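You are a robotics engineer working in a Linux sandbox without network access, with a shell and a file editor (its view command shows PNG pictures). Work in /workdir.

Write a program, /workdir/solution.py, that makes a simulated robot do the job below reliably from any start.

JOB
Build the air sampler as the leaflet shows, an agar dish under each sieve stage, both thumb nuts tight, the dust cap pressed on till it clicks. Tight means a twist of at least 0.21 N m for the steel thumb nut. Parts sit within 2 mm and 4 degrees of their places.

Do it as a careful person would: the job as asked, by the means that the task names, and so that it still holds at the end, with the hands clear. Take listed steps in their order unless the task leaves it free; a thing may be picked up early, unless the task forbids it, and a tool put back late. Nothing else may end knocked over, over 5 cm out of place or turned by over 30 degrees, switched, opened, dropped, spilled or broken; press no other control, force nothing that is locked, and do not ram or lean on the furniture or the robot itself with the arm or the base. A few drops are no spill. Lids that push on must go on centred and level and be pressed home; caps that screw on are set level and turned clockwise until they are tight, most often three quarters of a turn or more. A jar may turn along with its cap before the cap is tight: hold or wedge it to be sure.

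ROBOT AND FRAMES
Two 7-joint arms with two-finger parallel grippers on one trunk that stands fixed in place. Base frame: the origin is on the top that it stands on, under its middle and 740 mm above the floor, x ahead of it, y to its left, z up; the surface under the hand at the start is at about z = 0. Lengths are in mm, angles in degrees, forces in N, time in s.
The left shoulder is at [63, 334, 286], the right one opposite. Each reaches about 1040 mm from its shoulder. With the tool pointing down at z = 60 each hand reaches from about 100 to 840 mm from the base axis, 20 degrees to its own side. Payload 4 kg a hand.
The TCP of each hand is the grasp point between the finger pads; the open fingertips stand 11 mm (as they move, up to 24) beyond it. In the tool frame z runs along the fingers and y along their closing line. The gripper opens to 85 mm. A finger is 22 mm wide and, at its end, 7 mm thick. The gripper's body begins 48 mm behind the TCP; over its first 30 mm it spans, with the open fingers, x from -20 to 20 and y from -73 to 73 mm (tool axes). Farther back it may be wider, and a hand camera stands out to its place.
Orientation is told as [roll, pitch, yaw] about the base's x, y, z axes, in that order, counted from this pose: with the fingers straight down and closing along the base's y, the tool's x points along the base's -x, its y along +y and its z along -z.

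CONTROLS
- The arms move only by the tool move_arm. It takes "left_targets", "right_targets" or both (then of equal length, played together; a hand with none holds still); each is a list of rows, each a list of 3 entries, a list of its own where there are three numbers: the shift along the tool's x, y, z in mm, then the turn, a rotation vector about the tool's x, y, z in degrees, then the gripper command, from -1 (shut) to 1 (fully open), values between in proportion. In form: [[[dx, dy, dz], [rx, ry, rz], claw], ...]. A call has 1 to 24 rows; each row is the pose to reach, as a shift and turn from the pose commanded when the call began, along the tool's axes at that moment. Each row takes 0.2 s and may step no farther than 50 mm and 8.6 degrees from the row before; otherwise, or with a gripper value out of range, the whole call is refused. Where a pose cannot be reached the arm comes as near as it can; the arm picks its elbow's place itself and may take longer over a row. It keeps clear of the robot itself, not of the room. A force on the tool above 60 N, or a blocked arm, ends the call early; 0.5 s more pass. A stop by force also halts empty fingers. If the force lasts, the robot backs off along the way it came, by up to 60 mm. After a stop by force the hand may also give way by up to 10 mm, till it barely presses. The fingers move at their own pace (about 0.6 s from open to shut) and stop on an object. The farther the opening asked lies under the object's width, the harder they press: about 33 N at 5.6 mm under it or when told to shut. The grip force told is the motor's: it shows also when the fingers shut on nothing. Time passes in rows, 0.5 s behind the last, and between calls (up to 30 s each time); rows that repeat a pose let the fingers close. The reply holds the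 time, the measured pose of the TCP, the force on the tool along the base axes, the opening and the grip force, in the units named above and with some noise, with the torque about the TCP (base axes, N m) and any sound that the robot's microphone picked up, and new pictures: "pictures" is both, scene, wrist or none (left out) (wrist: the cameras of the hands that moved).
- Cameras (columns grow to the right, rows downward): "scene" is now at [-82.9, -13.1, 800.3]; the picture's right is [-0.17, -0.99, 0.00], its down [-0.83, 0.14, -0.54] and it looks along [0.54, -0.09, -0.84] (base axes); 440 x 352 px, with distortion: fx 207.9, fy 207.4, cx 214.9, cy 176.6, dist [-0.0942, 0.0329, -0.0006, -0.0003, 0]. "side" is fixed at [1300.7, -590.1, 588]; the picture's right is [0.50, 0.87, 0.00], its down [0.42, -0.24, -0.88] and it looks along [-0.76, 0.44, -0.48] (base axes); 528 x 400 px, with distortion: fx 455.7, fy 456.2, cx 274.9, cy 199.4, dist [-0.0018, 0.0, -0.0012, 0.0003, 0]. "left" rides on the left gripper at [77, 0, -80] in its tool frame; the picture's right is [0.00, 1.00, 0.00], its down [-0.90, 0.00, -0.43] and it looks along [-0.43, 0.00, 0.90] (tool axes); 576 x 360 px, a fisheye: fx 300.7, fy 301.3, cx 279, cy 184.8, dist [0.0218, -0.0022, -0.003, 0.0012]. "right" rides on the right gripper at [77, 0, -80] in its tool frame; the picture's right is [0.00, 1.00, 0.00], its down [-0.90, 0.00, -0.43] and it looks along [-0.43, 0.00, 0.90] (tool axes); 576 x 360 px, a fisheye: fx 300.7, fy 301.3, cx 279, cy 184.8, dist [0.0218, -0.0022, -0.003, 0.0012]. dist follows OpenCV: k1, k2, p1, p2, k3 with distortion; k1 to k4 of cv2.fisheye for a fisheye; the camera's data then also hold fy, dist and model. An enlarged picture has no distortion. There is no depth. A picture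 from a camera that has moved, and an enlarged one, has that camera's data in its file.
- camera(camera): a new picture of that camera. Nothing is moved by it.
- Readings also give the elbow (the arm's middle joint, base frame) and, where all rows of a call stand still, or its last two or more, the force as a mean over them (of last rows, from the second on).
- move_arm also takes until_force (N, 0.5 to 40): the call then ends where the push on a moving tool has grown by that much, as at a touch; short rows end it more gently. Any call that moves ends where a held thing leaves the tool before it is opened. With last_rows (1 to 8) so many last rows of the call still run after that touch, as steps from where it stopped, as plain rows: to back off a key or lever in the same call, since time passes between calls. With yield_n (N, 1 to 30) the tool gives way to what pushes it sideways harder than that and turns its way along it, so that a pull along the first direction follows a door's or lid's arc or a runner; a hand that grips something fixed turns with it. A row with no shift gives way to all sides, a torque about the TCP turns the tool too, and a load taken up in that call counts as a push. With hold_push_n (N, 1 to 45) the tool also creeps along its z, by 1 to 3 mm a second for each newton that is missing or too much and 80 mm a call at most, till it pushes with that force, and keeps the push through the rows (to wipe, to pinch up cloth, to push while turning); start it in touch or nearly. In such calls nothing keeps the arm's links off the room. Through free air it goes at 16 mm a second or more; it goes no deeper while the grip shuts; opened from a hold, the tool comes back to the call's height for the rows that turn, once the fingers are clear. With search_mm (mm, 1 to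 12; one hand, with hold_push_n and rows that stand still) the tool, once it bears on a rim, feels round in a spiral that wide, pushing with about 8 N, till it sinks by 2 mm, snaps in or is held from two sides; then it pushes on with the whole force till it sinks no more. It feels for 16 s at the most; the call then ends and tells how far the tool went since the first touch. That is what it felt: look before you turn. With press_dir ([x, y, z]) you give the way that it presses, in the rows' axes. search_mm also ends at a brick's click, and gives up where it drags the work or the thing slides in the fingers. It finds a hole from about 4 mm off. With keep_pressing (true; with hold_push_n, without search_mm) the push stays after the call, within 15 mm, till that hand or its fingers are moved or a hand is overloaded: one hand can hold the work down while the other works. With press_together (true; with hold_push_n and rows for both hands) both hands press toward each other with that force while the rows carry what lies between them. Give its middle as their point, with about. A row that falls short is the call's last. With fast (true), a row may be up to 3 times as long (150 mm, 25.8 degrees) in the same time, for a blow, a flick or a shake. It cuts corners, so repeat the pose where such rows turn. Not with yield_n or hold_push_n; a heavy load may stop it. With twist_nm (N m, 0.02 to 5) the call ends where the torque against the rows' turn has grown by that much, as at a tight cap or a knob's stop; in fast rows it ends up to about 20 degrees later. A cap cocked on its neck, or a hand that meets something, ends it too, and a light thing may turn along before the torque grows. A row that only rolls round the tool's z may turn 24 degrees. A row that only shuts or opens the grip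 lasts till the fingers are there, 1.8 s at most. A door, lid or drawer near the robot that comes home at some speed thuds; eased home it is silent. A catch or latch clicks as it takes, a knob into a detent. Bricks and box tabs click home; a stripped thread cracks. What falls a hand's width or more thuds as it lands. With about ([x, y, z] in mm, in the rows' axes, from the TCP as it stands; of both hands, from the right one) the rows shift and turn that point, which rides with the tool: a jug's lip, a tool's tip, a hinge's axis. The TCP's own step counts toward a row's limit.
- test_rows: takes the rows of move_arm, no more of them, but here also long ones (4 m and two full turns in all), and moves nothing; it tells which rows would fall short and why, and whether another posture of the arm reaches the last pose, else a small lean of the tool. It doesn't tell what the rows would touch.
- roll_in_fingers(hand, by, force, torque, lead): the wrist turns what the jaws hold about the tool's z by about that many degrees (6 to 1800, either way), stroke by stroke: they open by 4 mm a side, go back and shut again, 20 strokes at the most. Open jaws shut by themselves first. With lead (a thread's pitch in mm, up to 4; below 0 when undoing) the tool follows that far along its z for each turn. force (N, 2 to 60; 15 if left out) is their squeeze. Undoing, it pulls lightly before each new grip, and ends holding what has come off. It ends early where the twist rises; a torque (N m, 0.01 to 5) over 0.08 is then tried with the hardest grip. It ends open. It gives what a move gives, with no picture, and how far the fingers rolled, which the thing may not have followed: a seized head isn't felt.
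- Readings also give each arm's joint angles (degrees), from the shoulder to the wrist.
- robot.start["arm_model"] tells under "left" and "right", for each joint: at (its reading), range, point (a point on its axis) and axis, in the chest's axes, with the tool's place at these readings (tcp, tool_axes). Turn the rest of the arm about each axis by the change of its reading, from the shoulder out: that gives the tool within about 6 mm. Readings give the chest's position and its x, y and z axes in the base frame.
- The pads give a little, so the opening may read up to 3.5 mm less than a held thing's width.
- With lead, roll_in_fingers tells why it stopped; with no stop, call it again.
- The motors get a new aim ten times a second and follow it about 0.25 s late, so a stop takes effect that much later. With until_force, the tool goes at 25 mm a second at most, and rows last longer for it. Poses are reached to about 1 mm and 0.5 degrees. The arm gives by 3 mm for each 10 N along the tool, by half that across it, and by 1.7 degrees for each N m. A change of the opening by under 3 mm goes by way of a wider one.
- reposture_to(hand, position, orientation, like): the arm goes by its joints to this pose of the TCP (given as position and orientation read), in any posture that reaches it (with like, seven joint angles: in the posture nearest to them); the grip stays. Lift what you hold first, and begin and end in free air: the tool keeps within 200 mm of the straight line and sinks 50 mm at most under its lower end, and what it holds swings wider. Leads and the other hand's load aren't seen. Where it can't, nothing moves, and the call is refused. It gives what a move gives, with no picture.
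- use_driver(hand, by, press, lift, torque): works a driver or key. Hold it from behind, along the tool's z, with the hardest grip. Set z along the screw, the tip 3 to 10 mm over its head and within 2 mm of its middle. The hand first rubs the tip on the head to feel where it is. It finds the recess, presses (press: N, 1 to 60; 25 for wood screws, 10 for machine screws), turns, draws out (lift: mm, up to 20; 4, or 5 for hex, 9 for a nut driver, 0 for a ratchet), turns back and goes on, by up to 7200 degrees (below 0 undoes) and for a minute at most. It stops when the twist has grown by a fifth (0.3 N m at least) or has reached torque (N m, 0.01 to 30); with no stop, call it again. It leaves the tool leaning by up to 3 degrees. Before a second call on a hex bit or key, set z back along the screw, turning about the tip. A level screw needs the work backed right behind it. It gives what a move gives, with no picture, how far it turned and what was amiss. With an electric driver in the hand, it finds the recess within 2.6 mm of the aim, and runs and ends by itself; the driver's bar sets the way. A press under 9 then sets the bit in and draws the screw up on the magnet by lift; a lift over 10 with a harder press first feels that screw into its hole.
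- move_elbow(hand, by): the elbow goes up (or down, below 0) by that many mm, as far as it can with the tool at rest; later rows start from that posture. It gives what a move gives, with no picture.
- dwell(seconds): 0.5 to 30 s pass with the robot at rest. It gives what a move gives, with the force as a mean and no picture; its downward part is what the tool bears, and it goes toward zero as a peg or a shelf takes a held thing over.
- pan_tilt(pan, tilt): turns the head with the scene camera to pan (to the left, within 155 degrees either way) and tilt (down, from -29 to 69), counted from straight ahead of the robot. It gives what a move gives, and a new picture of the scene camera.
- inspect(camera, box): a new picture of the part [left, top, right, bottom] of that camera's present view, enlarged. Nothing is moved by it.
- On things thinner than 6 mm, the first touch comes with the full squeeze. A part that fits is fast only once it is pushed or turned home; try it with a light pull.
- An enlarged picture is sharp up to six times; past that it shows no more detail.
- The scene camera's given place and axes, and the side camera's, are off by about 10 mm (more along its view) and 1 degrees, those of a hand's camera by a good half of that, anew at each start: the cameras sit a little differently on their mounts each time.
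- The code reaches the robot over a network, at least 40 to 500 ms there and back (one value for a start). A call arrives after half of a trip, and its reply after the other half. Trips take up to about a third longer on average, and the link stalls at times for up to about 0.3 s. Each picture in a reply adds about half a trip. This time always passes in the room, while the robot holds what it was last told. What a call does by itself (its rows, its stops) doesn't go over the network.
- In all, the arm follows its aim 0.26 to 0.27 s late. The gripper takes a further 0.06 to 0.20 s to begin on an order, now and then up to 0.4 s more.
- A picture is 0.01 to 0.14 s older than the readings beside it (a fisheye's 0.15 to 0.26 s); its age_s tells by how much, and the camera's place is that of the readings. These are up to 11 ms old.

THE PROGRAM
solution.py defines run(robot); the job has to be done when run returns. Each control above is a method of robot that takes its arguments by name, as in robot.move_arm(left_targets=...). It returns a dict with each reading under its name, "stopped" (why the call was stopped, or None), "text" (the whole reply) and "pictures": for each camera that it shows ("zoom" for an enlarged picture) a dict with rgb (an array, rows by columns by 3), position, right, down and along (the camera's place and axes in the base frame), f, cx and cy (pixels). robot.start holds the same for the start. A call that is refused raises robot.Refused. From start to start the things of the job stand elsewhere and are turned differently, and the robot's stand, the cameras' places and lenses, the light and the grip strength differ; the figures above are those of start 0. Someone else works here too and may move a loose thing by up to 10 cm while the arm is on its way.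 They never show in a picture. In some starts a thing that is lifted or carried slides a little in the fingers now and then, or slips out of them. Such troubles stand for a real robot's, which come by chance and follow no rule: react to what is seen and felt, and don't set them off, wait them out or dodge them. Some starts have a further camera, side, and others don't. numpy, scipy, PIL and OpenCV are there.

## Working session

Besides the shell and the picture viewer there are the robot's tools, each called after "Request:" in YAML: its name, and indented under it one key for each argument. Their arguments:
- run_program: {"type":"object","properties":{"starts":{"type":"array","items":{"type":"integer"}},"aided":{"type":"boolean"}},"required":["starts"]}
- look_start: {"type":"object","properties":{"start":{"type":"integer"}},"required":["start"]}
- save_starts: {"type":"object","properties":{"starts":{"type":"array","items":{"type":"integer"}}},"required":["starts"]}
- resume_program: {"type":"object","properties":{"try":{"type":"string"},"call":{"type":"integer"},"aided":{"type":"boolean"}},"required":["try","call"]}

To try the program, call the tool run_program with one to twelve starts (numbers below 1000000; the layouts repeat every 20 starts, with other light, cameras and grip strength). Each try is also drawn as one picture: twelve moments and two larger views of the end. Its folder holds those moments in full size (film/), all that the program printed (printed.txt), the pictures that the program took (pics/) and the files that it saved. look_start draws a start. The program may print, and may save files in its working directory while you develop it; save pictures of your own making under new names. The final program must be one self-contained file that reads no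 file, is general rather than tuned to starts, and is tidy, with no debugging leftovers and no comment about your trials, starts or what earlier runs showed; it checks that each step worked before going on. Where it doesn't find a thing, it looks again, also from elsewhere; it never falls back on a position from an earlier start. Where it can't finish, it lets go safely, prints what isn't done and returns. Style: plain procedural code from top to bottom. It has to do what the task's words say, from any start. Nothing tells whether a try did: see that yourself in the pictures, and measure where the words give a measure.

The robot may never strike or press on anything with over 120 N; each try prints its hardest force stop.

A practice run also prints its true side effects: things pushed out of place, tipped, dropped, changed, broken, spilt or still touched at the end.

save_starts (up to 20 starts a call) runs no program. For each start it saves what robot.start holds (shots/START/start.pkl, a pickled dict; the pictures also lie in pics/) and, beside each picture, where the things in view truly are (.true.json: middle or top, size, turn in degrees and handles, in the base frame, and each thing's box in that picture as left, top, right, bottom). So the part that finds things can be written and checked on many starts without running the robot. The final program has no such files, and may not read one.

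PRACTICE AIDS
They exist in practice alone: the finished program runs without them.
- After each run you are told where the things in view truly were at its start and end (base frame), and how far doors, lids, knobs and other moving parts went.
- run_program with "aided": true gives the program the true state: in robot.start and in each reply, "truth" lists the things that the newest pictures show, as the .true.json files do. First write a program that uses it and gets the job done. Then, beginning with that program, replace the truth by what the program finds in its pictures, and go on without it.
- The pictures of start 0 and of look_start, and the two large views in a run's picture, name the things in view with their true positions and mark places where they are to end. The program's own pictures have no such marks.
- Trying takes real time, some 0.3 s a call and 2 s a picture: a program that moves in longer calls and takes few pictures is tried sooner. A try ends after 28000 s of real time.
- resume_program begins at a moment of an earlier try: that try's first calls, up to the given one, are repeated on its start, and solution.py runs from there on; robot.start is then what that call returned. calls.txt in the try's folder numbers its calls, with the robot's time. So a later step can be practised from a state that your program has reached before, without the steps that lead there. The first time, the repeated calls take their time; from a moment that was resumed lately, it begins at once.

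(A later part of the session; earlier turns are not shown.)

View /workdir/runs/046_start297/film.png

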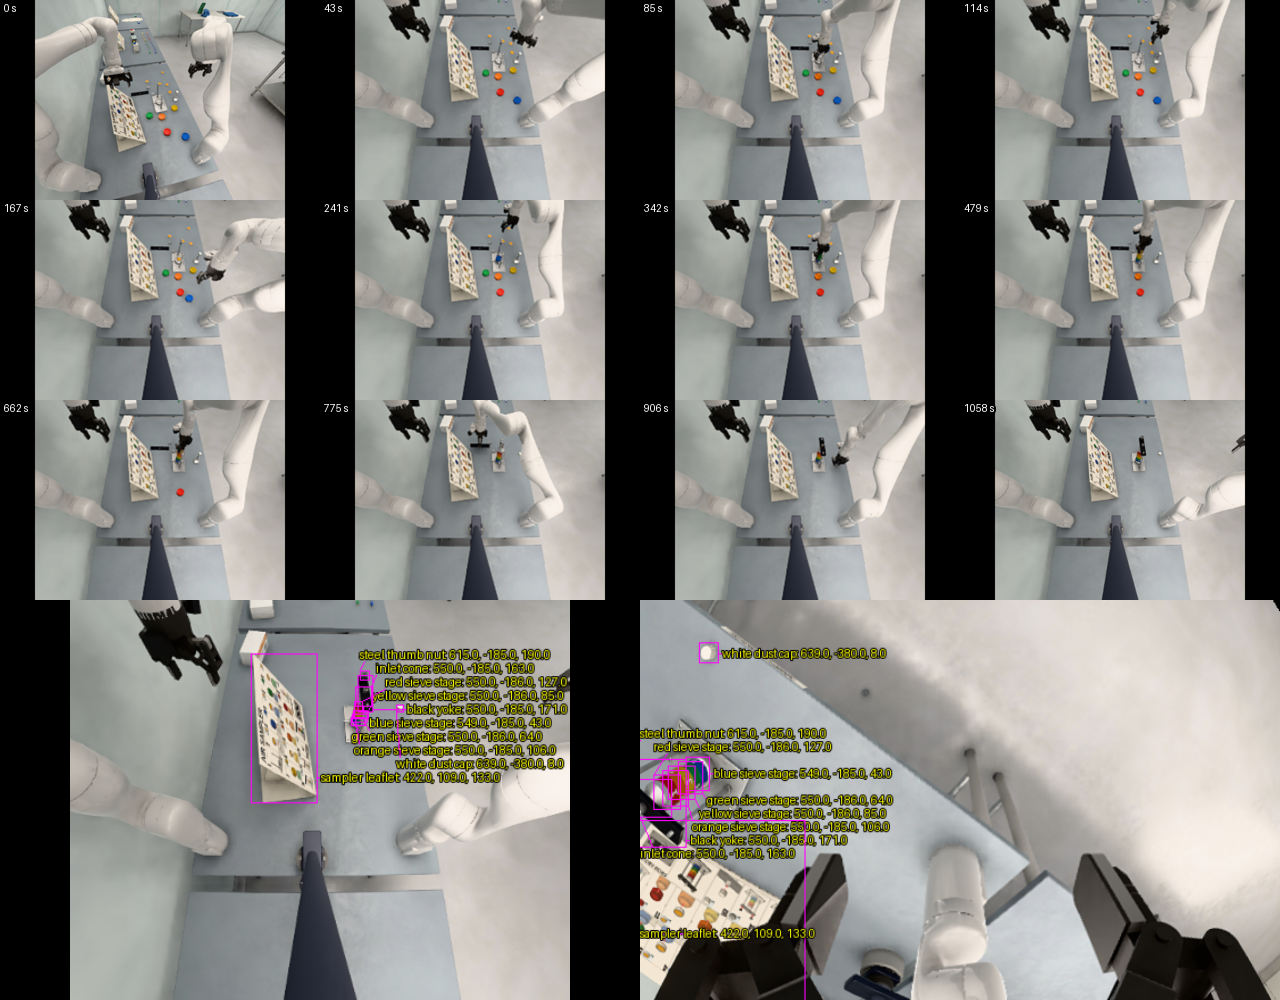

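```bash
cd /workdir && wc -l runs/046_start297/calls.txt && tail -60 runs/046_start297/calls.txt | cut -c1-220; ls runs/046_start297/pics | tail -20
```

```text
433 runs/046_start297/calls.txt
374 902.7 s move_arm
375 905.9 s move_arm
376 909.0 s move_arm
377 910.5 s move_arm
378 912.3 s move_arm
379 915.0 s move_arm
380 915.3 s inspect
381 919.5 s move_arm
382 919.8 s inspect
383 921.6 s move_arm
384 923.9 s move_arm
385 925.5 s move_arm
386 927.3 s move_arm
387 931.1 s move_arm
388 934.7 s move_arm
389 935.1 s inspect
390 937.0 s move_arm
391 940.6 s move_arm
392 944.2 s move_arm
393 947.9 s move_arm
394 950.6 s move_arm
395 954.3 s move_arm
396 957.9 s move_arm
397 959.1 s move_arm
398 960.4 s move_arm
399 962.7 s move_arm
400 964.6 s move_arm
401 966.5 s move_arm
402 970.4 s move_arm
403 970.6 s inspect
404 977.1 s move_arm
405 977.4 s inspect
406 982.7 s move_arm
407 984.1 s move_elbow
408 986.6 s move_arm
409 986.9 s inspect
410 991.5 s move_arm
411 993.7 s move_arm
412 995.4 s move_arm
413 997.0 s move_arm
414 1000.3 s move_arm
415 1000.6 s inspect
416 1007.3 s move_arm
417 1007.6 s inspect
418 1013.0 s move_arm
419 1015.4 s move_arm
420 1016.9 s move_elbow
421 1017.3 s inspect
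422 1024.0 s move_arm
423 1024.3 s inspect
424 1032.6 s move_arm
425 1033.0 s inspect
426 1039.5 s move_arm
427 1039.8 s inspect
428 1044.5 s move_arm
429 1046.7 s move_arm
430 1049.1 s move_arm
431 1050.7 s move_arm
432 1054.2 s move_arm
433 1057.4 s move_arm
440_zoom.json
440_zoom.png
455_zoom.json
455_zoom.png
457_zoom.json
457_zoom.png
461_zoom.json
461_zoom.png
467_zoom.json
467_zoom.png
470_zoom.json
470_zoom.png
474_zoom.json
474_zoom.png
476_zoom.json
476_zoom.png
478_zoom.json
478_zoom.png
480_zoom.json
480_zoom.png
```

View /workdir/runs/046_start307/film.png

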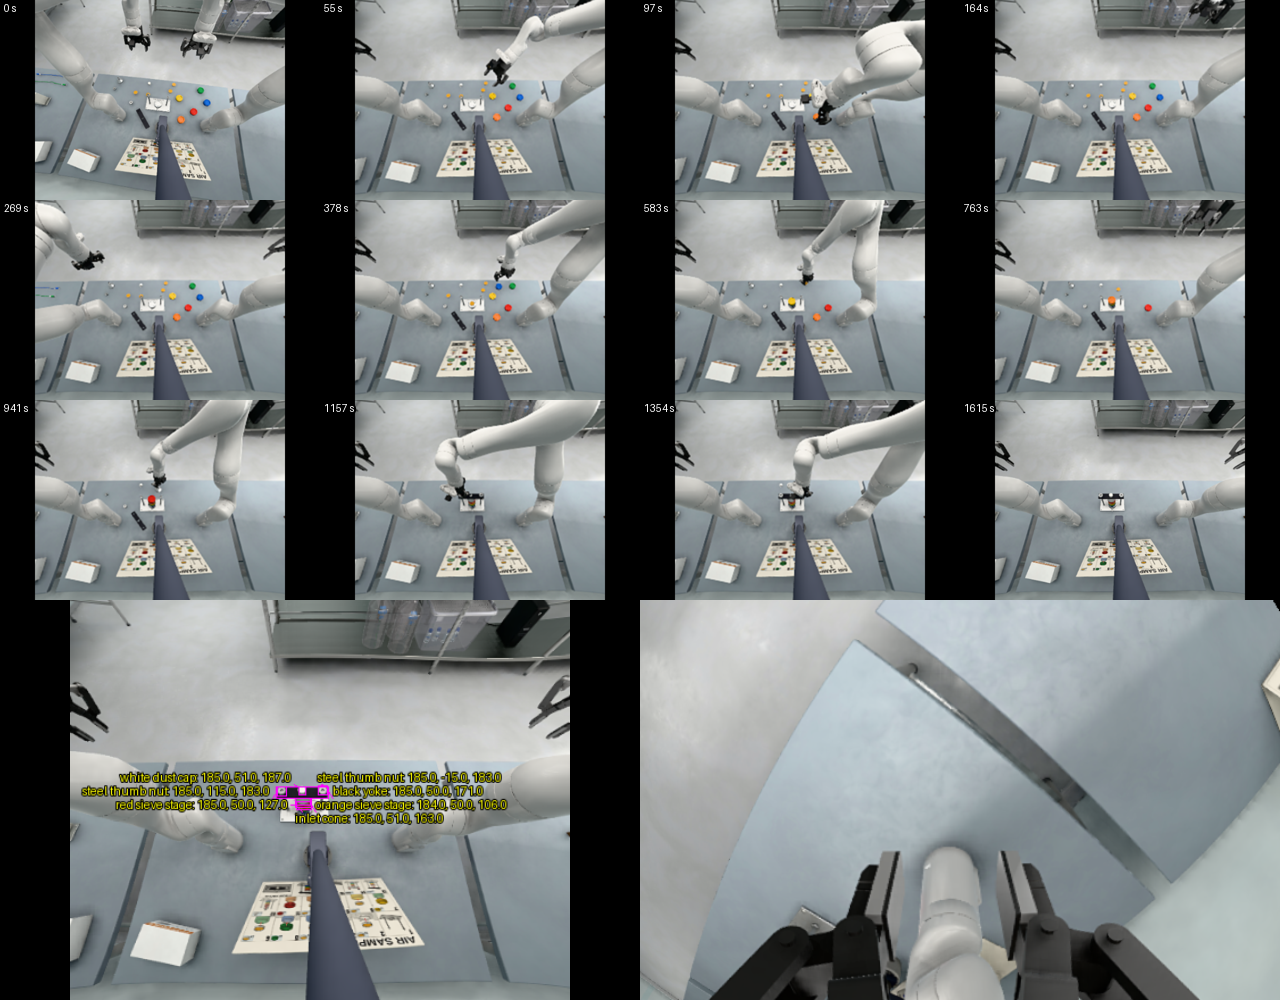

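```bash
cd /workdir && sed -n 1,520p solution.py
```

```text
"""Builds the air sampler: dishes and sieve stages, inlet cone, yoke, thumb nuts, dust cap.

Lengths are in mm and angles in degrees. A pose of a hand is [x, y, z, heading, lean]: the TCP,
the compass direction of the hand's camera, and how far the fingers lean out in that direction.
A place of a thing is [x, y, z, yaw, tip_x, tip_y]: the middle of its underside, its turn about
the vertical, and how far it is tipped about the base's x and y.
"""
from collections import namedtuple
from contextlib import suppress
from itertools import islice, product
from types import SimpleNamespace

import cv2
import numpy as np
from scipy.optimize import least_squares
from scipy.spatial import ConvexHull
from scipy.spatial.transform import Rotation

HANDS = ("left", "right")
SIDE = {"left": 1, "right": -1}
SHOULDER = {"left": np.array([60.0, 330.0, 286.0]), "right": np.array([60.0, -330.0, 286.0])}
UPPER_ARM, FOREARM, WRIST_TO_TCP = 420.8, 314.3, 309.4
TOOL_DOWN = np.diag([-1.0, 1.0, -1.0])
CAMERA_IN_TOOL = np.array([77.0, 0.0, -80.0])
CAMERA_PITCH = 25.5
# The hand's palm, cable box, camera and camera housing, each by two corners in the tool frame.
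HAND_BOXES = np.array([[(-20, -22, -78), (20, 22, -48)], [(-54, -15, -120), (-34, 15, -80)],
                       [(60, -14, -120), (98, 14, -80)], [(36, -46, -165), (78, 46, -143)]], float)
LOOK_BACK = 115.0
AMPLE_ROOM, TIGHT_ROOM = 22.0, 8.0
RIGHTING_LEAN, LEAST_LEAN = 58.0, -38.0
UP = np.array([0.0, 0.0, 1.0, 0.0, 0.0])
ALONG_X, ALONG_Y, ALONG_Z, ABOUT_Z = np.eye(6)[:4]

# The steps of the leaflet, from the base upward.
COLOURS = ("blue", "green", "yellow", "orange", "red")
STEPS = [name for colour in COLOURS for name in ("dish", colour)] + ["cone", "yoke", "nut", "nut", "cap"]

# The sampler's base: its plate, the seat of the first stage, and the two tie rods.
PLATE_HALF, PLATE_TOP = (95.0, 50.0), 8.0
SEAT_Z, SPIGOT, STAGE_PITCH = 30.0, 5.0, 21.0
ROD_OFFSET, COLLAR_Z, NUT_Z, STUD_Z = 65.0, 165.5, 175.5, 184.0
SEATED_TWIST, TIGHT_TWIST, FIRM_TWIST = 0.1, 0.21, 0.33

# Per kind of part: outer radius, height, width between the pads, the fingertips' height above its underside
# as a rule and in a cramped spot, half of its straight length, and the least support that shows it.
Kind = namedtuple("Kind", "radius height width grip high_grip half_length least")
KINDS = {
    "dish": Kind(17.5, 13.0, 35.0, 6.5, 8.0, 0.0, 0.55),
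    "stage": Kind(27.0, 26.0, 54.0, 4.0, 10.0, 0.0, 0.42),
    "cone": Kind(27.0, 56.0, 16.0, 33.0, 33.0, 0.0, 0.45),
    "yoke": Kind(17.0, 10.0, 34.0, 1.8, 5.0, 82.0, 0.45),
    "nut": Kind(14.0, 15.0, 28.0, 3.0, 10.0, 0.0, 0.55),
    "cap": Kind(12.0, 16.0, 23.5, 3.0, 10.0, 0.0, 0.5),
}

# Round things in section, over the top and back underneath: each corner's radius, height, and how clearly it shows.
SECTIONS = {
    "dish": [(0, 10, 0), (15.8, 10, 0), (16.4, 9.2, 1), (16.47, 12.8, 1), (17.5, 12.8, 1), (17.47, 0.4, 1),
             (16.6, 0, 1), (0, 0, 0)],
    "stage": [(0, 21, 0), (18.06, 21, 0.5), (18.06, 25, 1), (19, 26, 1), (21.8, 26, 1), (22.8, 25, 1), (22.8, 21, 0.5),
              (26.2, 21, 0), (26.7, 20.5, 1), (26.7, 0.1, 1), (24.2, 0, 0.5), (23.2, 0.9, 1), (23.2, 16.5, 1),
              (0, 16.5, 0)],
    "seat": [(0, 30, 0), (18.06, 30, 0.5), (18.06, 33.9, 1), (19, 35, 1), (21.9, 35.1, 1), (22.9, 34.1, 1),
             (22.9, 30, 0.5), (27.7, 30.2, 1), (30.8, 26.8, 1), (30.8, 8, 0.5), (0, 8, 0)],
    "cone": [(5.4, 30, 0), (5.4, 55, 1), (5.9, 56, 1), (7, 56, 1), (7.95, 55, 1), (8, 30, 0.5), (13.95, 30, 1),
             (26.85, 12, 1), (26.8, 0, 1), (24.2, 0, 1), (23.2, 0.9, 0.5), (23.2, 8, 0), (20.8, 8, 1)],
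    "cap": [(0, 16, 0), (11, 16, 1), (11.8, 14.8, 1), (11.75, 0.2, 1), (8.8, 0, 1), (8.1, 0.8, 0.5), (8.1, 12, 0.5),
            (0, 12, 0)],
    "nut": [(4.4, 14.7, 1), (5, 14.8, 1), (12.96, 14.9, 1), (13.85, 14, 0), (13.85, 5, 0), (12.96, 3.9, 1),
            (8.3, 3.9, 0), (8.3, 0, 1), (5.1, 0, 1), (4.45, 1.1, 1)],
}
# Oblong things as half length, half width and height, and the circles by which round ones are sought.
OBLONGS = {"yoke": (81.65, 16.9, 10.0), "base": (94.45, 49.45, 7.0)}
TOP_RINGS = {
    "dish": [(16.5, 13.0), (17.5, 13.0)],
    "stage": [(18.1, 25.0), (19.0, 26.0), (21.8, 26.0), (22.8, 25.0), (26.5, 21.0)],
    "cone": [(14.0, 30.0), (5.5, 56.0), (7.5, 56.0)],
    "nut": [(13.2, 15.0), (4.5, 15.0)],
    "cap": [(11.4, 16.0)],
    "upturned dish": [(16.6, 13.0), (17.5, 13.0)],
    "upturned stage": [(23.2, 25.0), (26.7, 26.0)],
    "upturned nut": [(13.2, 11.0), (8.3, 15.0), (4.8, 15.0)],
    "upturned cap": [(8.5, 16.0), (11.75, 16.0)],
}

# The circle on each kind of part, as radius and height, on which its colour is read.
FACES = {"stage": (20.7, 26), "dish": (11, 10), "cone": (22, 20), "yoke": (13, 10), "nut": (9, 15), "cap": (8, 16)}
STAGE_HUES = {"blue": 215.0, "green": 140.0, "yellow": 52.0, "orange": 27.0, "red": 2.0}
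# The coloured drawings on the leaflet: colour, and place along and up its leaning sheet.
LEAFLET_SPOTS = (("blue", -33, 228), ("green", 101, 228), ("yellow", -168, 139),
                 ("orange", -33, 140), ("red", 102, 140))
LEAFLET_SLOPE = 63.0
BENCH_TINT = np.array([0.92, 1.0, 1.05])
FAINT_EDGE = 5.0
EDGE_ERROR = 0.2
CLEAR_SUPPORT = 0.45

S = SimpleNamespace()


class Setback(Exception):
    """A step went wrong in a way that allows another attempt."""


class Blocked(Setback):
    """No clear way was found, and nothing has moved."""


class FellShort(Setback):
    """The arm touched nothing, but could not reach its pose."""


class Hopeless(Exception):
    """Further attempts are of no use."""


# ---------------------------------------------------------------- geometry and arm model

def wrap(angle):
    return (np.asarray(angle) + 180.0) % 360.0 - 180.0


def compass(angle):
    """Level unit vectors in the given directions."""
    angle = np.radians(angle)
    return np.stack([np.cos(angle), np.sin(angle), np.zeros_like(angle)], -1)


def bearing(vector):
    return np.degrees(np.arctan2(vector[..., 1], vector[..., 0]))


def rotation(vector):
    return cv2.Rodrigues(np.radians(np.array(vector, float)))[0]


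def turn_between(axes, other):
    """The rotation vector, along the first axes, that turns them into the other."""
    return Rotation.from_matrix(axes.T @ other).as_rotvec(degrees=True)


def place_at(x, y, z=0.0, yaw=0.0):
    return np.array([x, y, z, yaw, 0.0, 0.0])


def place_axes(place):
    return rotation([place[4], place[5], 0.0]) @ rotation([0.0, 0.0, place[3]])


def placed(points, place):
    return place[:3] + points @ place_axes(place).T


def tool_axes(pose):
    """The tool's x, y and z as columns, for one pose or for many."""
    out, lean = compass(pose[..., 3]), np.radians(pose[..., 4:5])
    x = out * np.cos(lean) + UP[:3] * np.sin(lean)
    z = out * np.sin(lean) - UP[:3] * np.cos(lean)
    return np.stack([x, np.cross(z, x), z], -1)


def fingertip(opening):
    """How far the fingertips stand beyond the TCP: they swing forward as they close."""
    return np.sqrt(57.5 ** 2 - (opening / 2 - 5.5) ** 2) - 33.0


def posture(hand, poses):
    """The elbow-up posture for each pose, and whether it keeps away from the arm's limits."""
    axes = tool_axes(poses)
    x, z = axes[..., 0], axes[..., 2]
    reach = poses[..., :3] - WRIST_TO_TCP * z - SHOULDER[hand]
    radius, span = np.hypot(reach[..., 0], reach[..., 1]), np.linalg.norm(reach, axis=-1)
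    bend = np.arccos(np.clip((span ** 2 - UPPER_ARM ** 2 - FOREARM ** 2) / (2 * UPPER_ARM * FOREARM), -1, 1))
    lift = np.arctan2(radius, reach[..., 2]) - np.arctan2(FOREARM * np.sin(bend), UPPER_ARM + FOREARM * np.cos(bend))
    swing = bearing(reach)
    out, across = compass(swing), compass(swing + 90)
    forearm = out * np.sin(lift + bend)[..., None] + UP[:3] * np.cos(lift + bend)[..., None]
    under = np.cross(across, forearm)
    z_under, z_across = (z * under).sum(-1), (z * across).sum(-1)
    sign = np.where(z_under < 0, -1.0, 1.0)
    roll = np.arctan2(sign * z_across, sign * z_under)
    flex = sign * np.degrees(np.arccos(np.clip((z * forearm).sum(-1), -1, 1)))
    hinge = across * np.cos(roll)[..., None] - under * np.sin(roll)[..., None]
    twist = np.degrees(np.arctan2((x * hinge).sum(-1), (x * np.cross(z, hinge)).sum(-1)))
    in_plane = np.abs(z_across) < 0.2
    turned = np.abs(np.where(in_plane, wrap(poses[..., 3] - swing), twist))
    slack = np.min([(radius - 90) / 20, (span - 250) / 8, (731 - span) / 4, (116 - np.abs(flex)) / 8,
                    (168 - turned) / 13, (160 - np.abs(swing)) / 10,
                    np.maximum((0.28 - np.abs(z_across)) / 0.1, z_under / 0.15)], axis=0)
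    mirror = -SIDE[hand]
    joints = np.stack([mirror * swing, np.degrees(lift), 0 * swing, np.degrees(bend),
                       -mirror * np.degrees(roll), flex, mirror * twist], -1)
    elbow = SHOULDER[hand] + UPPER_ARM * (out * np.sin(lift)[..., None] + UP[:3] * np.cos(lift)[..., None])
    return SimpleNamespace(good=slack > 1, passable=slack > 0, joints=joints, elbow=elbow,
                           wrist=reach + SHOULDER[hand], span=span, turned=turned)


def to_polar(hand, pose):
    """A pose as the wrist's radius and swing about the shoulder, height, relative heading and lean."""
    reach = pose[:3] - WRIST_TO_TCP * tool_axes(pose)[:, 2] - SHOULDER[hand]
    swing = bearing(reach)
    return np.array([np.hypot(reach[0], reach[1]), swing, pose[2], wrap(pose[3] - swing), pose[4]])


def from_polar(hand, polar):
    heading, lean = polar[..., 1] + polar[..., 3], polar[..., 4]
    flat = (SHOULDER[hand] + polar[..., :1] * compass(polar[..., 1])
            + WRIST_TO_TCP * np.sin(np.radians(lean))[..., None] * compass(heading))
    return np.stack([flat[..., 0], flat[..., 1], polar[..., 2], heading, lean], -1)


# ---------------------------------------------------------------- obstacles

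def lattice(low, high, step=12.0):
    """Spheres of radius 0 that fill a box."""
    ticks = [np.linspace(a, b, int(np.ceil(abs(b - a) / step)) + 1) for a, b in zip(low, high)]
    return np.stack(np.meshgrid(*ticks, [0.0]), -1).reshape(-1, 4)


def hand_spheres(opening):
    """The hand as spheres [x, y, z, radius] in the tool frame."""
    half, tip = opening / 2, fingertip(opening)
    finger = [lattice((-11, half, tip), (11, half + 7, tip)),
              lattice((-11, half, tip - 30), (11, half + 14, tip - 6))]
    for share in np.linspace(0, 1, 5):
        z, outer = (1 - share) * (tip - 39) - share * 92, (1 - share) * (half + 31) + share * 68
        finger += [lattice((-15, outer, z), (15, outer, z), 15), lattice((-20, outer - 30, z), (20, outer - 15, z), 20)]
    finger = np.vstack(finger)
    wrist = [[0, 0, -110, 40], [0, 0, -135, 41]] + [[0, 0, z, 48] for z in np.linspace(-170, -WRIST_TO_TCP, 5)]
    return np.vstack([finger, finger * [1, -1, 1, 1], wrist] + [lattice(*box, 22) for box in HAND_BOXES])


def load_spheres(held):
    """The held part's underside as spheres in the tool frame."""
    kind = KINDS[held.part.kind]
    if kind.half_length:
        rim = lattice((-kind.half_length, -kind.radius, 0), (kind.half_length, kind.radius, 0))[:, :3]
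    else:
        rim = np.vstack([kind.radius * compass(np.arange(0, 360, 22.5)), [[0, 0, 0]]])
    return np.c_[held.origin + rim @ held.axes.T, np.zeros(len(rim))]


def column(centre, radius, top, bottom=-50.0):
    """An upright obstacle: x, y, yaw, half length, half width, rounding, bottom, top."""
    return [centre[0], centre[1], 0.0, 0.0, 0.0, radius, bottom, top]


def block(centre, yaw, half_length, half_width, top, bottom=-50.0):
    return [centre[0], centre[1], yaw, half_length, half_width, 0.0, bottom, top]


def rod_places():
    return [S.base[:3] + sign * ROD_OFFSET * compass(S.base[3]) for sign in (1, -1)]


def part_obstacles(part, bottom=-50.0):
    kind, place = KINDS[part.kind], part.place
    if kind.half_length:
        return [block(place, place[3], kind.half_length, kind.radius, place[2] + kind.height, bottom)]
    if part.kind == "cone":
        return [column(place, radius, place[2] + top, bottom) for radius, top in ((27, 20), (21, 30), (8, 56))]
    return [column(place, kind.radius, place[2] + kind.height, bottom)]


def leaflet_obstacles():
    back = compass(S.leaflet[3] + 90)
    return [block(S.leaflet[:3] + back * (depth + 200) / 2, S.leaflet[3], 225, (215 - depth) / 2, 2 * depth + 30)
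            for depth in range(0, 135, 15)]


def outer_side_open(hand):
    """The leaflet has its back to the wall; the arm on that side must not swing outward."""
    return S.leaflet is not None and SIDE[hand] * compass(S.leaflet[3] + 90)[1] < 0.5


def rest_pose(hand):
    swing = SIDE[hand] * (50.0 if outer_side_open(hand) else -14.0)
    return from_polar(hand, np.array([290.0, swing, 420.0, 0.0, 0.0]))


def obstacles(hand, skip=(), other_parked=False):
    """All that is known to stand in this hand's way, but for the parts to skip."""
    found = [column((0, 0), 54, 48), block((-24, 0), 0, 98, 28, 102), column((-85, 0), 80, 900, 720)]
    found += [column((-10 - 0.13 * (z - 50), 0), 28, z + 100, z) for z in range(100, 800, 100)]
    for other in HANDS:
        found += [column(SHOULDER[other], 49, 200), column(SHOULDER[other], 75, 345, 200)]
        if not outer_side_open(other):
            found.append(block((0, SIDE[other] * 900), 0, 2000, 495, 2000))
        if other != hand:
            pose = rest_pose(other) if other_parked else S.aim[other]
            arm = posture(other, pose)
            found.append(column(pose, 100, pose[2] + 350, pose[2] - 30))
            links = np.vstack([np.linspace(SHOULDER[other], arm.elbow, 6), np.linspace(arm.elbow, arm.wrist, 5)])
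            found += [column(point, 65, point[2] + 65, point[2] - 65) for point in links]
    if S.leaflet is None:
        return np.array(found + [block((0, 0), 0, 2000, 2000, 280)])
    found += leaflet_obstacles()
    if S.base is None:
        return np.array(found + [block((0, 0), 0, 2000, 2000, STUD_Z + 20)])
    found += [block(S.base, S.base[3], *PLATE_HALF, PLATE_TOP + 0.5), column(S.base, 32, SEAT_Z),
              column(S.base, 23, SEAT_Z + SPIGOT), block(S.base, S.base[3], 6, 56, 24)]
    found += [column(placed(np.array([x, y, 0]), S.base), 6, PLATE_TOP + 3) for x, y in product((-86, 86), (-41, 41))]
    for rod in rod_places():
        found += [column(rod, 8, COLLAR_Z), column(rod, 4, STUD_Z)]
    for part in S.parts + [S.stray]:
        if part is not None and not any(part is other for other in skip):
            found += part_obstacles(part, part.place[2] - 3 if part.fitted else -50.0)
    return np.array(found)


def distances(points, things):
    """Signed distances of points (rows) from obstacles (columns)."""
    things = things.astype(np.float32)
    points = points.astype(np.float32)
    cos, sin = np.cos(np.radians(things[:, 2])), np.sin(np.radians(things[:, 2]))
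    dx, dy, z = points[:, :1] - things[:, 0], points[:, 1:2] - things[:, 1], points[:, 2:3]
    along = np.maximum(np.abs(dx * cos + dy * sin) - things[:, 3], 0)
    across = np.maximum(np.abs(dy * cos - dx * sin) - things[:, 4], 0)
    level = np.sqrt(along ** 2 + across ** 2) - things[:, 5]
    upright = np.maximum(z - things[:, 7], things[:, 6] - z)
    return np.maximum(level, upright)


def slim_gaps(poses, things):
    """For each pose, the gap between the hand's boxes and columns so slim that they would fit between its spheres."""
    chain = np.array([[x, y, z, radius] for x, y, _, _, _, radius, _, top in things if 0 < radius < 15
                      for z in np.arange(top - radius / 2, 0, -6.0)]).reshape(-1, 4)
    local = ((chain[:, :3] - poses[:, None, :3]) @ tool_axes(poses))[:, :, None]
    outside = np.maximum(np.maximum(HAND_BOXES[:, 0] - local, local - HAND_BOXES[:, 1]), 0)
    return (np.linalg.norm(outside, axis=-1) - chain[:, 3:]).min((1, 2), initial=40.0)


def clearance(hand, poses, opening, things, held=None):
    """For each pose, the least gap (up to 40 mm) between the arm with its load and the obstacles."""
    spheres = hand_spheres(opening)
    if held is not None:
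        spheres = np.vstack([spheres, load_spheres(held)])
    arm = posture(hand, poses)
    shares = np.linspace(0.2, 1.0, 5)[:, None]
    radii = np.r_[spheres[:, 3], np.full(len(shares), 55.0)]
    behind_fingers = np.r_[spheres[:, 2] < -45, np.ones(len(shares), bool)]
    gaps = slim_gaps(poses, things)
    for i, (pose, axes) in enumerate(zip(poses, tool_axes(poses))):
        points = np.vstack([pose[:3] + spheres[:, :3] @ axes.T, arm.wrist[i] + shares * (arm.elbow[i] - arm.wrist[i])])
        spine = np.vstack([pose[:3] - 70 * axes[:, 2], arm.wrist[i], points[-3], points[-1]])
        near = things[distances(spine, things).min(0) < 175]
        gap = (distances(points, near) - radii[:, None]).min() if len(near) else 40.0
        gaps[i] = min(gaps[i], gap, (points[:, 2] - radii)[behind_fingers].min())
    return gaps


# ---------------------------------------------------------------- moving

def note(reply):
    S.reading.update({key: value for key, value in reply.items() if key != "pictures"})
    S.clicked = S.clicked or any(sound in str(reply.get("heard")) for sound in ("snap", "click"))
    return reply


def measured(hand):
    """The TCP and the tool's axes as last read."""
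    turn = Rotation.from_euler("xyz", S.reading[hand + "_orientation"], degrees=True)
    return np.array(S.reading[hand + "_position"], float), turn.as_matrix() @ TOOL_DOWN


def measured_pose(hand):
    position, axes = measured(hand)
    heading = bearing(axes[:, 1]) + 90
    lean = np.degrees(np.arctan2(axes[:, 2] @ compass(heading), -axes[2, 2]))
    return np.r_[position, heading, lean]


def take_aim_from_reading(hand):
    """After a stop the commanded pose is unknown: the measured one stands in for it."""
    S.aim[hand], S.aim_axes[hand], S.rests[hand] = measured_pose(hand), measured(hand)[1], 1


def trim_aim(hand):
    """The arm comes to rest a little beside its commanded pose, so one reading only nudges the estimate of it."""
    S.rests[hand] = min(S.rests[hand] + 1, 5)
    position, axes = measured(hand)
    S.aim[hand][:3] += (position - S.aim[hand][:3]) / S.rests[hand]
    S.aim_axes[hand] = S.aim_axes[hand] @ rotation(turn_between(S.aim_axes[hand], axes) / S.rests[hand])


def arrived(hand, passing):
    """Whether the hand is at its commanded pose. At a passing halt it has not come to rest there yet."""
    position, axes = measured(hand)
    return (np.linalg.norm(position - S.aim[hand][:3]) < (15 if passing else 6)
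            and np.linalg.norm(turn_between(axes, S.aim_axes[hand])) < 4)


def hold_as_placed(hand, part, place):
    position, axes = measured(hand)
    S.held[hand] = SimpleNamespace(part=part, origin=(place[:3] - position) @ axes, axes=axes.T @ place_axes(place))


def held_place(hand):
    held, (position, axes) = S.held[hand], measured(hand)
    turned = axes @ held.axes
    upright = turned[:, 2]
    return np.r_[position + axes @ held.origin, bearing(turned[:, 0]), np.degrees(np.arcsin([-upright[1], upright[0]]))]


def check_hold(hand, reply, way):
    """Should the held part have left the fingers, notes where: some rows back on the way that the hand came."""
    if S.held[hand] is None:
        return
    part, width = S.held[hand].part, reply[hand + "_gripper_width"]
    if width < 0.7 * KINDS[part.kind].width:
        way = np.array(way)[:, :3] - measured(hand)[0]
        part.place = held_place(hand) + np.r_[way[max(np.linalg.norm(way, axis=1).argmin() - 3, 0)], 0.0, 0.0, 0.0]
        S.held[hand], S.stray = None, part
        raise Setback(f"the {part.name} has slipped out of the fingers")
    if part.kind == "stage" and width < KINDS["stage"].width - 6 and S.held[hand].origin[2] < fingertip(width) + 15:
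        S.held[hand].origin[2] = fingertip(width) + 22
        raise Setback(f"the {part.name} stage has slid down and hangs by its rim")


def follow(hand, poses, opening=None, **options):
    """Plays the poses as rows. Gives the last reply; a stop leaves the remaining rows out."""
    if opening is not None:
        S.opening[hand] = float(np.clip(opening, 0, 85))
    poses, way, claw = list(poses), [S.aim[hand], *poses], S.opening[hand] / 42.5 - 1
    while True:
        rows, origin, axes = [], S.aim[hand][:3], S.aim_axes[hand]
        while poses and len(rows) < 24:
            turn = turn_between(axes, tool_axes(poses[0]))
            if np.linalg.norm(turn) > 160:
                break
            S.aim[hand] = np.array(poses.pop(0))
            rows.append([(axes.T @ (S.aim[hand][:3] - origin)).tolist(), turn.tolist(), claw])
        S.aim_axes[hand] = tool_axes(S.aim[hand])
        reply = note(S.robot.move_arm(**{hand + "_targets": rows}, **options))
        if reply["stopped"]:
            take_aim_from_reading(hand)
        check_hold(hand, reply, way)
        if reply["stopped"] or not poses or not arrived(hand, passing=True):
            return reply


def paced(curve, speed=45.0):
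    """Rows along a finely sampled curve of poses, easing in and out."""
    steps = np.diff(curve, axis=0)
    effort = np.maximum(np.linalg.norm(steps[:, :3], axis=1) / speed, np.hypot(steps[:, 3], steps[:, 4]) / 7.8)
    length = np.r_[0, np.cumsum(effort + 1e-9)]
    pace = np.ones(int(np.ceil(length[-1])) + 1)
    pace[[0, -1]] = 0.5
    marks = np.cumsum(pace) / pace.sum() * length[-1]
    return np.stack([np.interp(marks, length, values) for values in curve.T], -1)


def line(start, end, speed=45.0):
    end = np.r_[end[:3], start[3] + wrap(end[3] - start[3]), end[4]]
    return paced(np.linspace(start, end, 2), speed)


def sweep(hand, poses, opening=None, passing=False):
    """Plays poses that are expected to touch nothing."""
    reply = follow(hand, list(poses) + [poses[-1]], opening)
    if reply["stopped"]:
        raise Setback(f"the {hand} arm was stopped: {reply['stopped']}")
    if not arrived(hand, passing):
        take_aim_from_reading(hand)
        raise FellShort(f"the {hand} hand fell short of its goal")
    if not passing:
        trim_aim(hand)


def glide(hand, pose, opening=None, speed=45.0):
    sweep(hand, line(S.aim[hand], pose, speed), opening)


def settle(hand, pose, within=0.5):
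    """Goes to a pose exactly. The joints stick, and a dwindling circle round the pose frees them."""
    glide(hand, pose, speed=10.0)
    circle = np.c_[np.linspace(2.2, 0, 13)[:, None] * compass(np.arange(13) * 90.0), np.zeros((13, 2))]
    for _ in range(4):
        if np.linalg.norm(measured(hand)[0][:2] - pose[:2]) < within:
            break
        sweep(hand, pose + circle)


def feel_along(hand, pose, force, speed=5.0):
    """Straight to a pose, ending early at a touch. Tells whether it touched."""
    speed = max(speed, np.linalg.norm(pose[:3] - S.aim[hand][:3]) / 22)
    return bool(follow(hand, line(S.aim[hand], pose, speed), until_force=force)["stopped"])


def set_fingers(hand, opening):
    return follow(hand, [S.aim[hand]] * 3, opening)


def swing_along(hand, path, lift=180.0):
    """How far the arm swings about its shoulder while the upper arm leans forward by less than the lift."""
    joints = posture(hand, path).joints
    return np.abs(np.diff(joints[:, 0])) @ (joints[1:, 1] < lift)


def overhang(points):
    """How far each point lies outside as much of the bench as is known."""
    sides = ConvexHull(S.bench).equations
    return np.maximum((points[:, :2] @ sides[:, :2].T + sides[:, 2]).max(1), 0)


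def at_height(polar, height):
    """The polar pose at another height, drawn in towards the shoulder as far as the arm's length demands."""
    rise = height + WRIST_TO_TCP * np.cos(np.radians(polar[4])) - SHOULDER["left"][2]
    return np.r_[min(polar[0], np.sqrt(727.0 ** 2 - rise ** 2)), polar[1], height, polar[3:]]


def routes(hand, goal):
    """Ways to the goal that rise, swing about the shoulder and sink; the short, low ones first.

    A swing with the upper arm upright winds up the shoulder's joints, and so counts as longer.
    A load is best carried low and over the bench.
    """
    start, end = to_polar(hand, S.aim[hand]), to_polar(hand, goal)
    floor = max(start[2], end[2])
```

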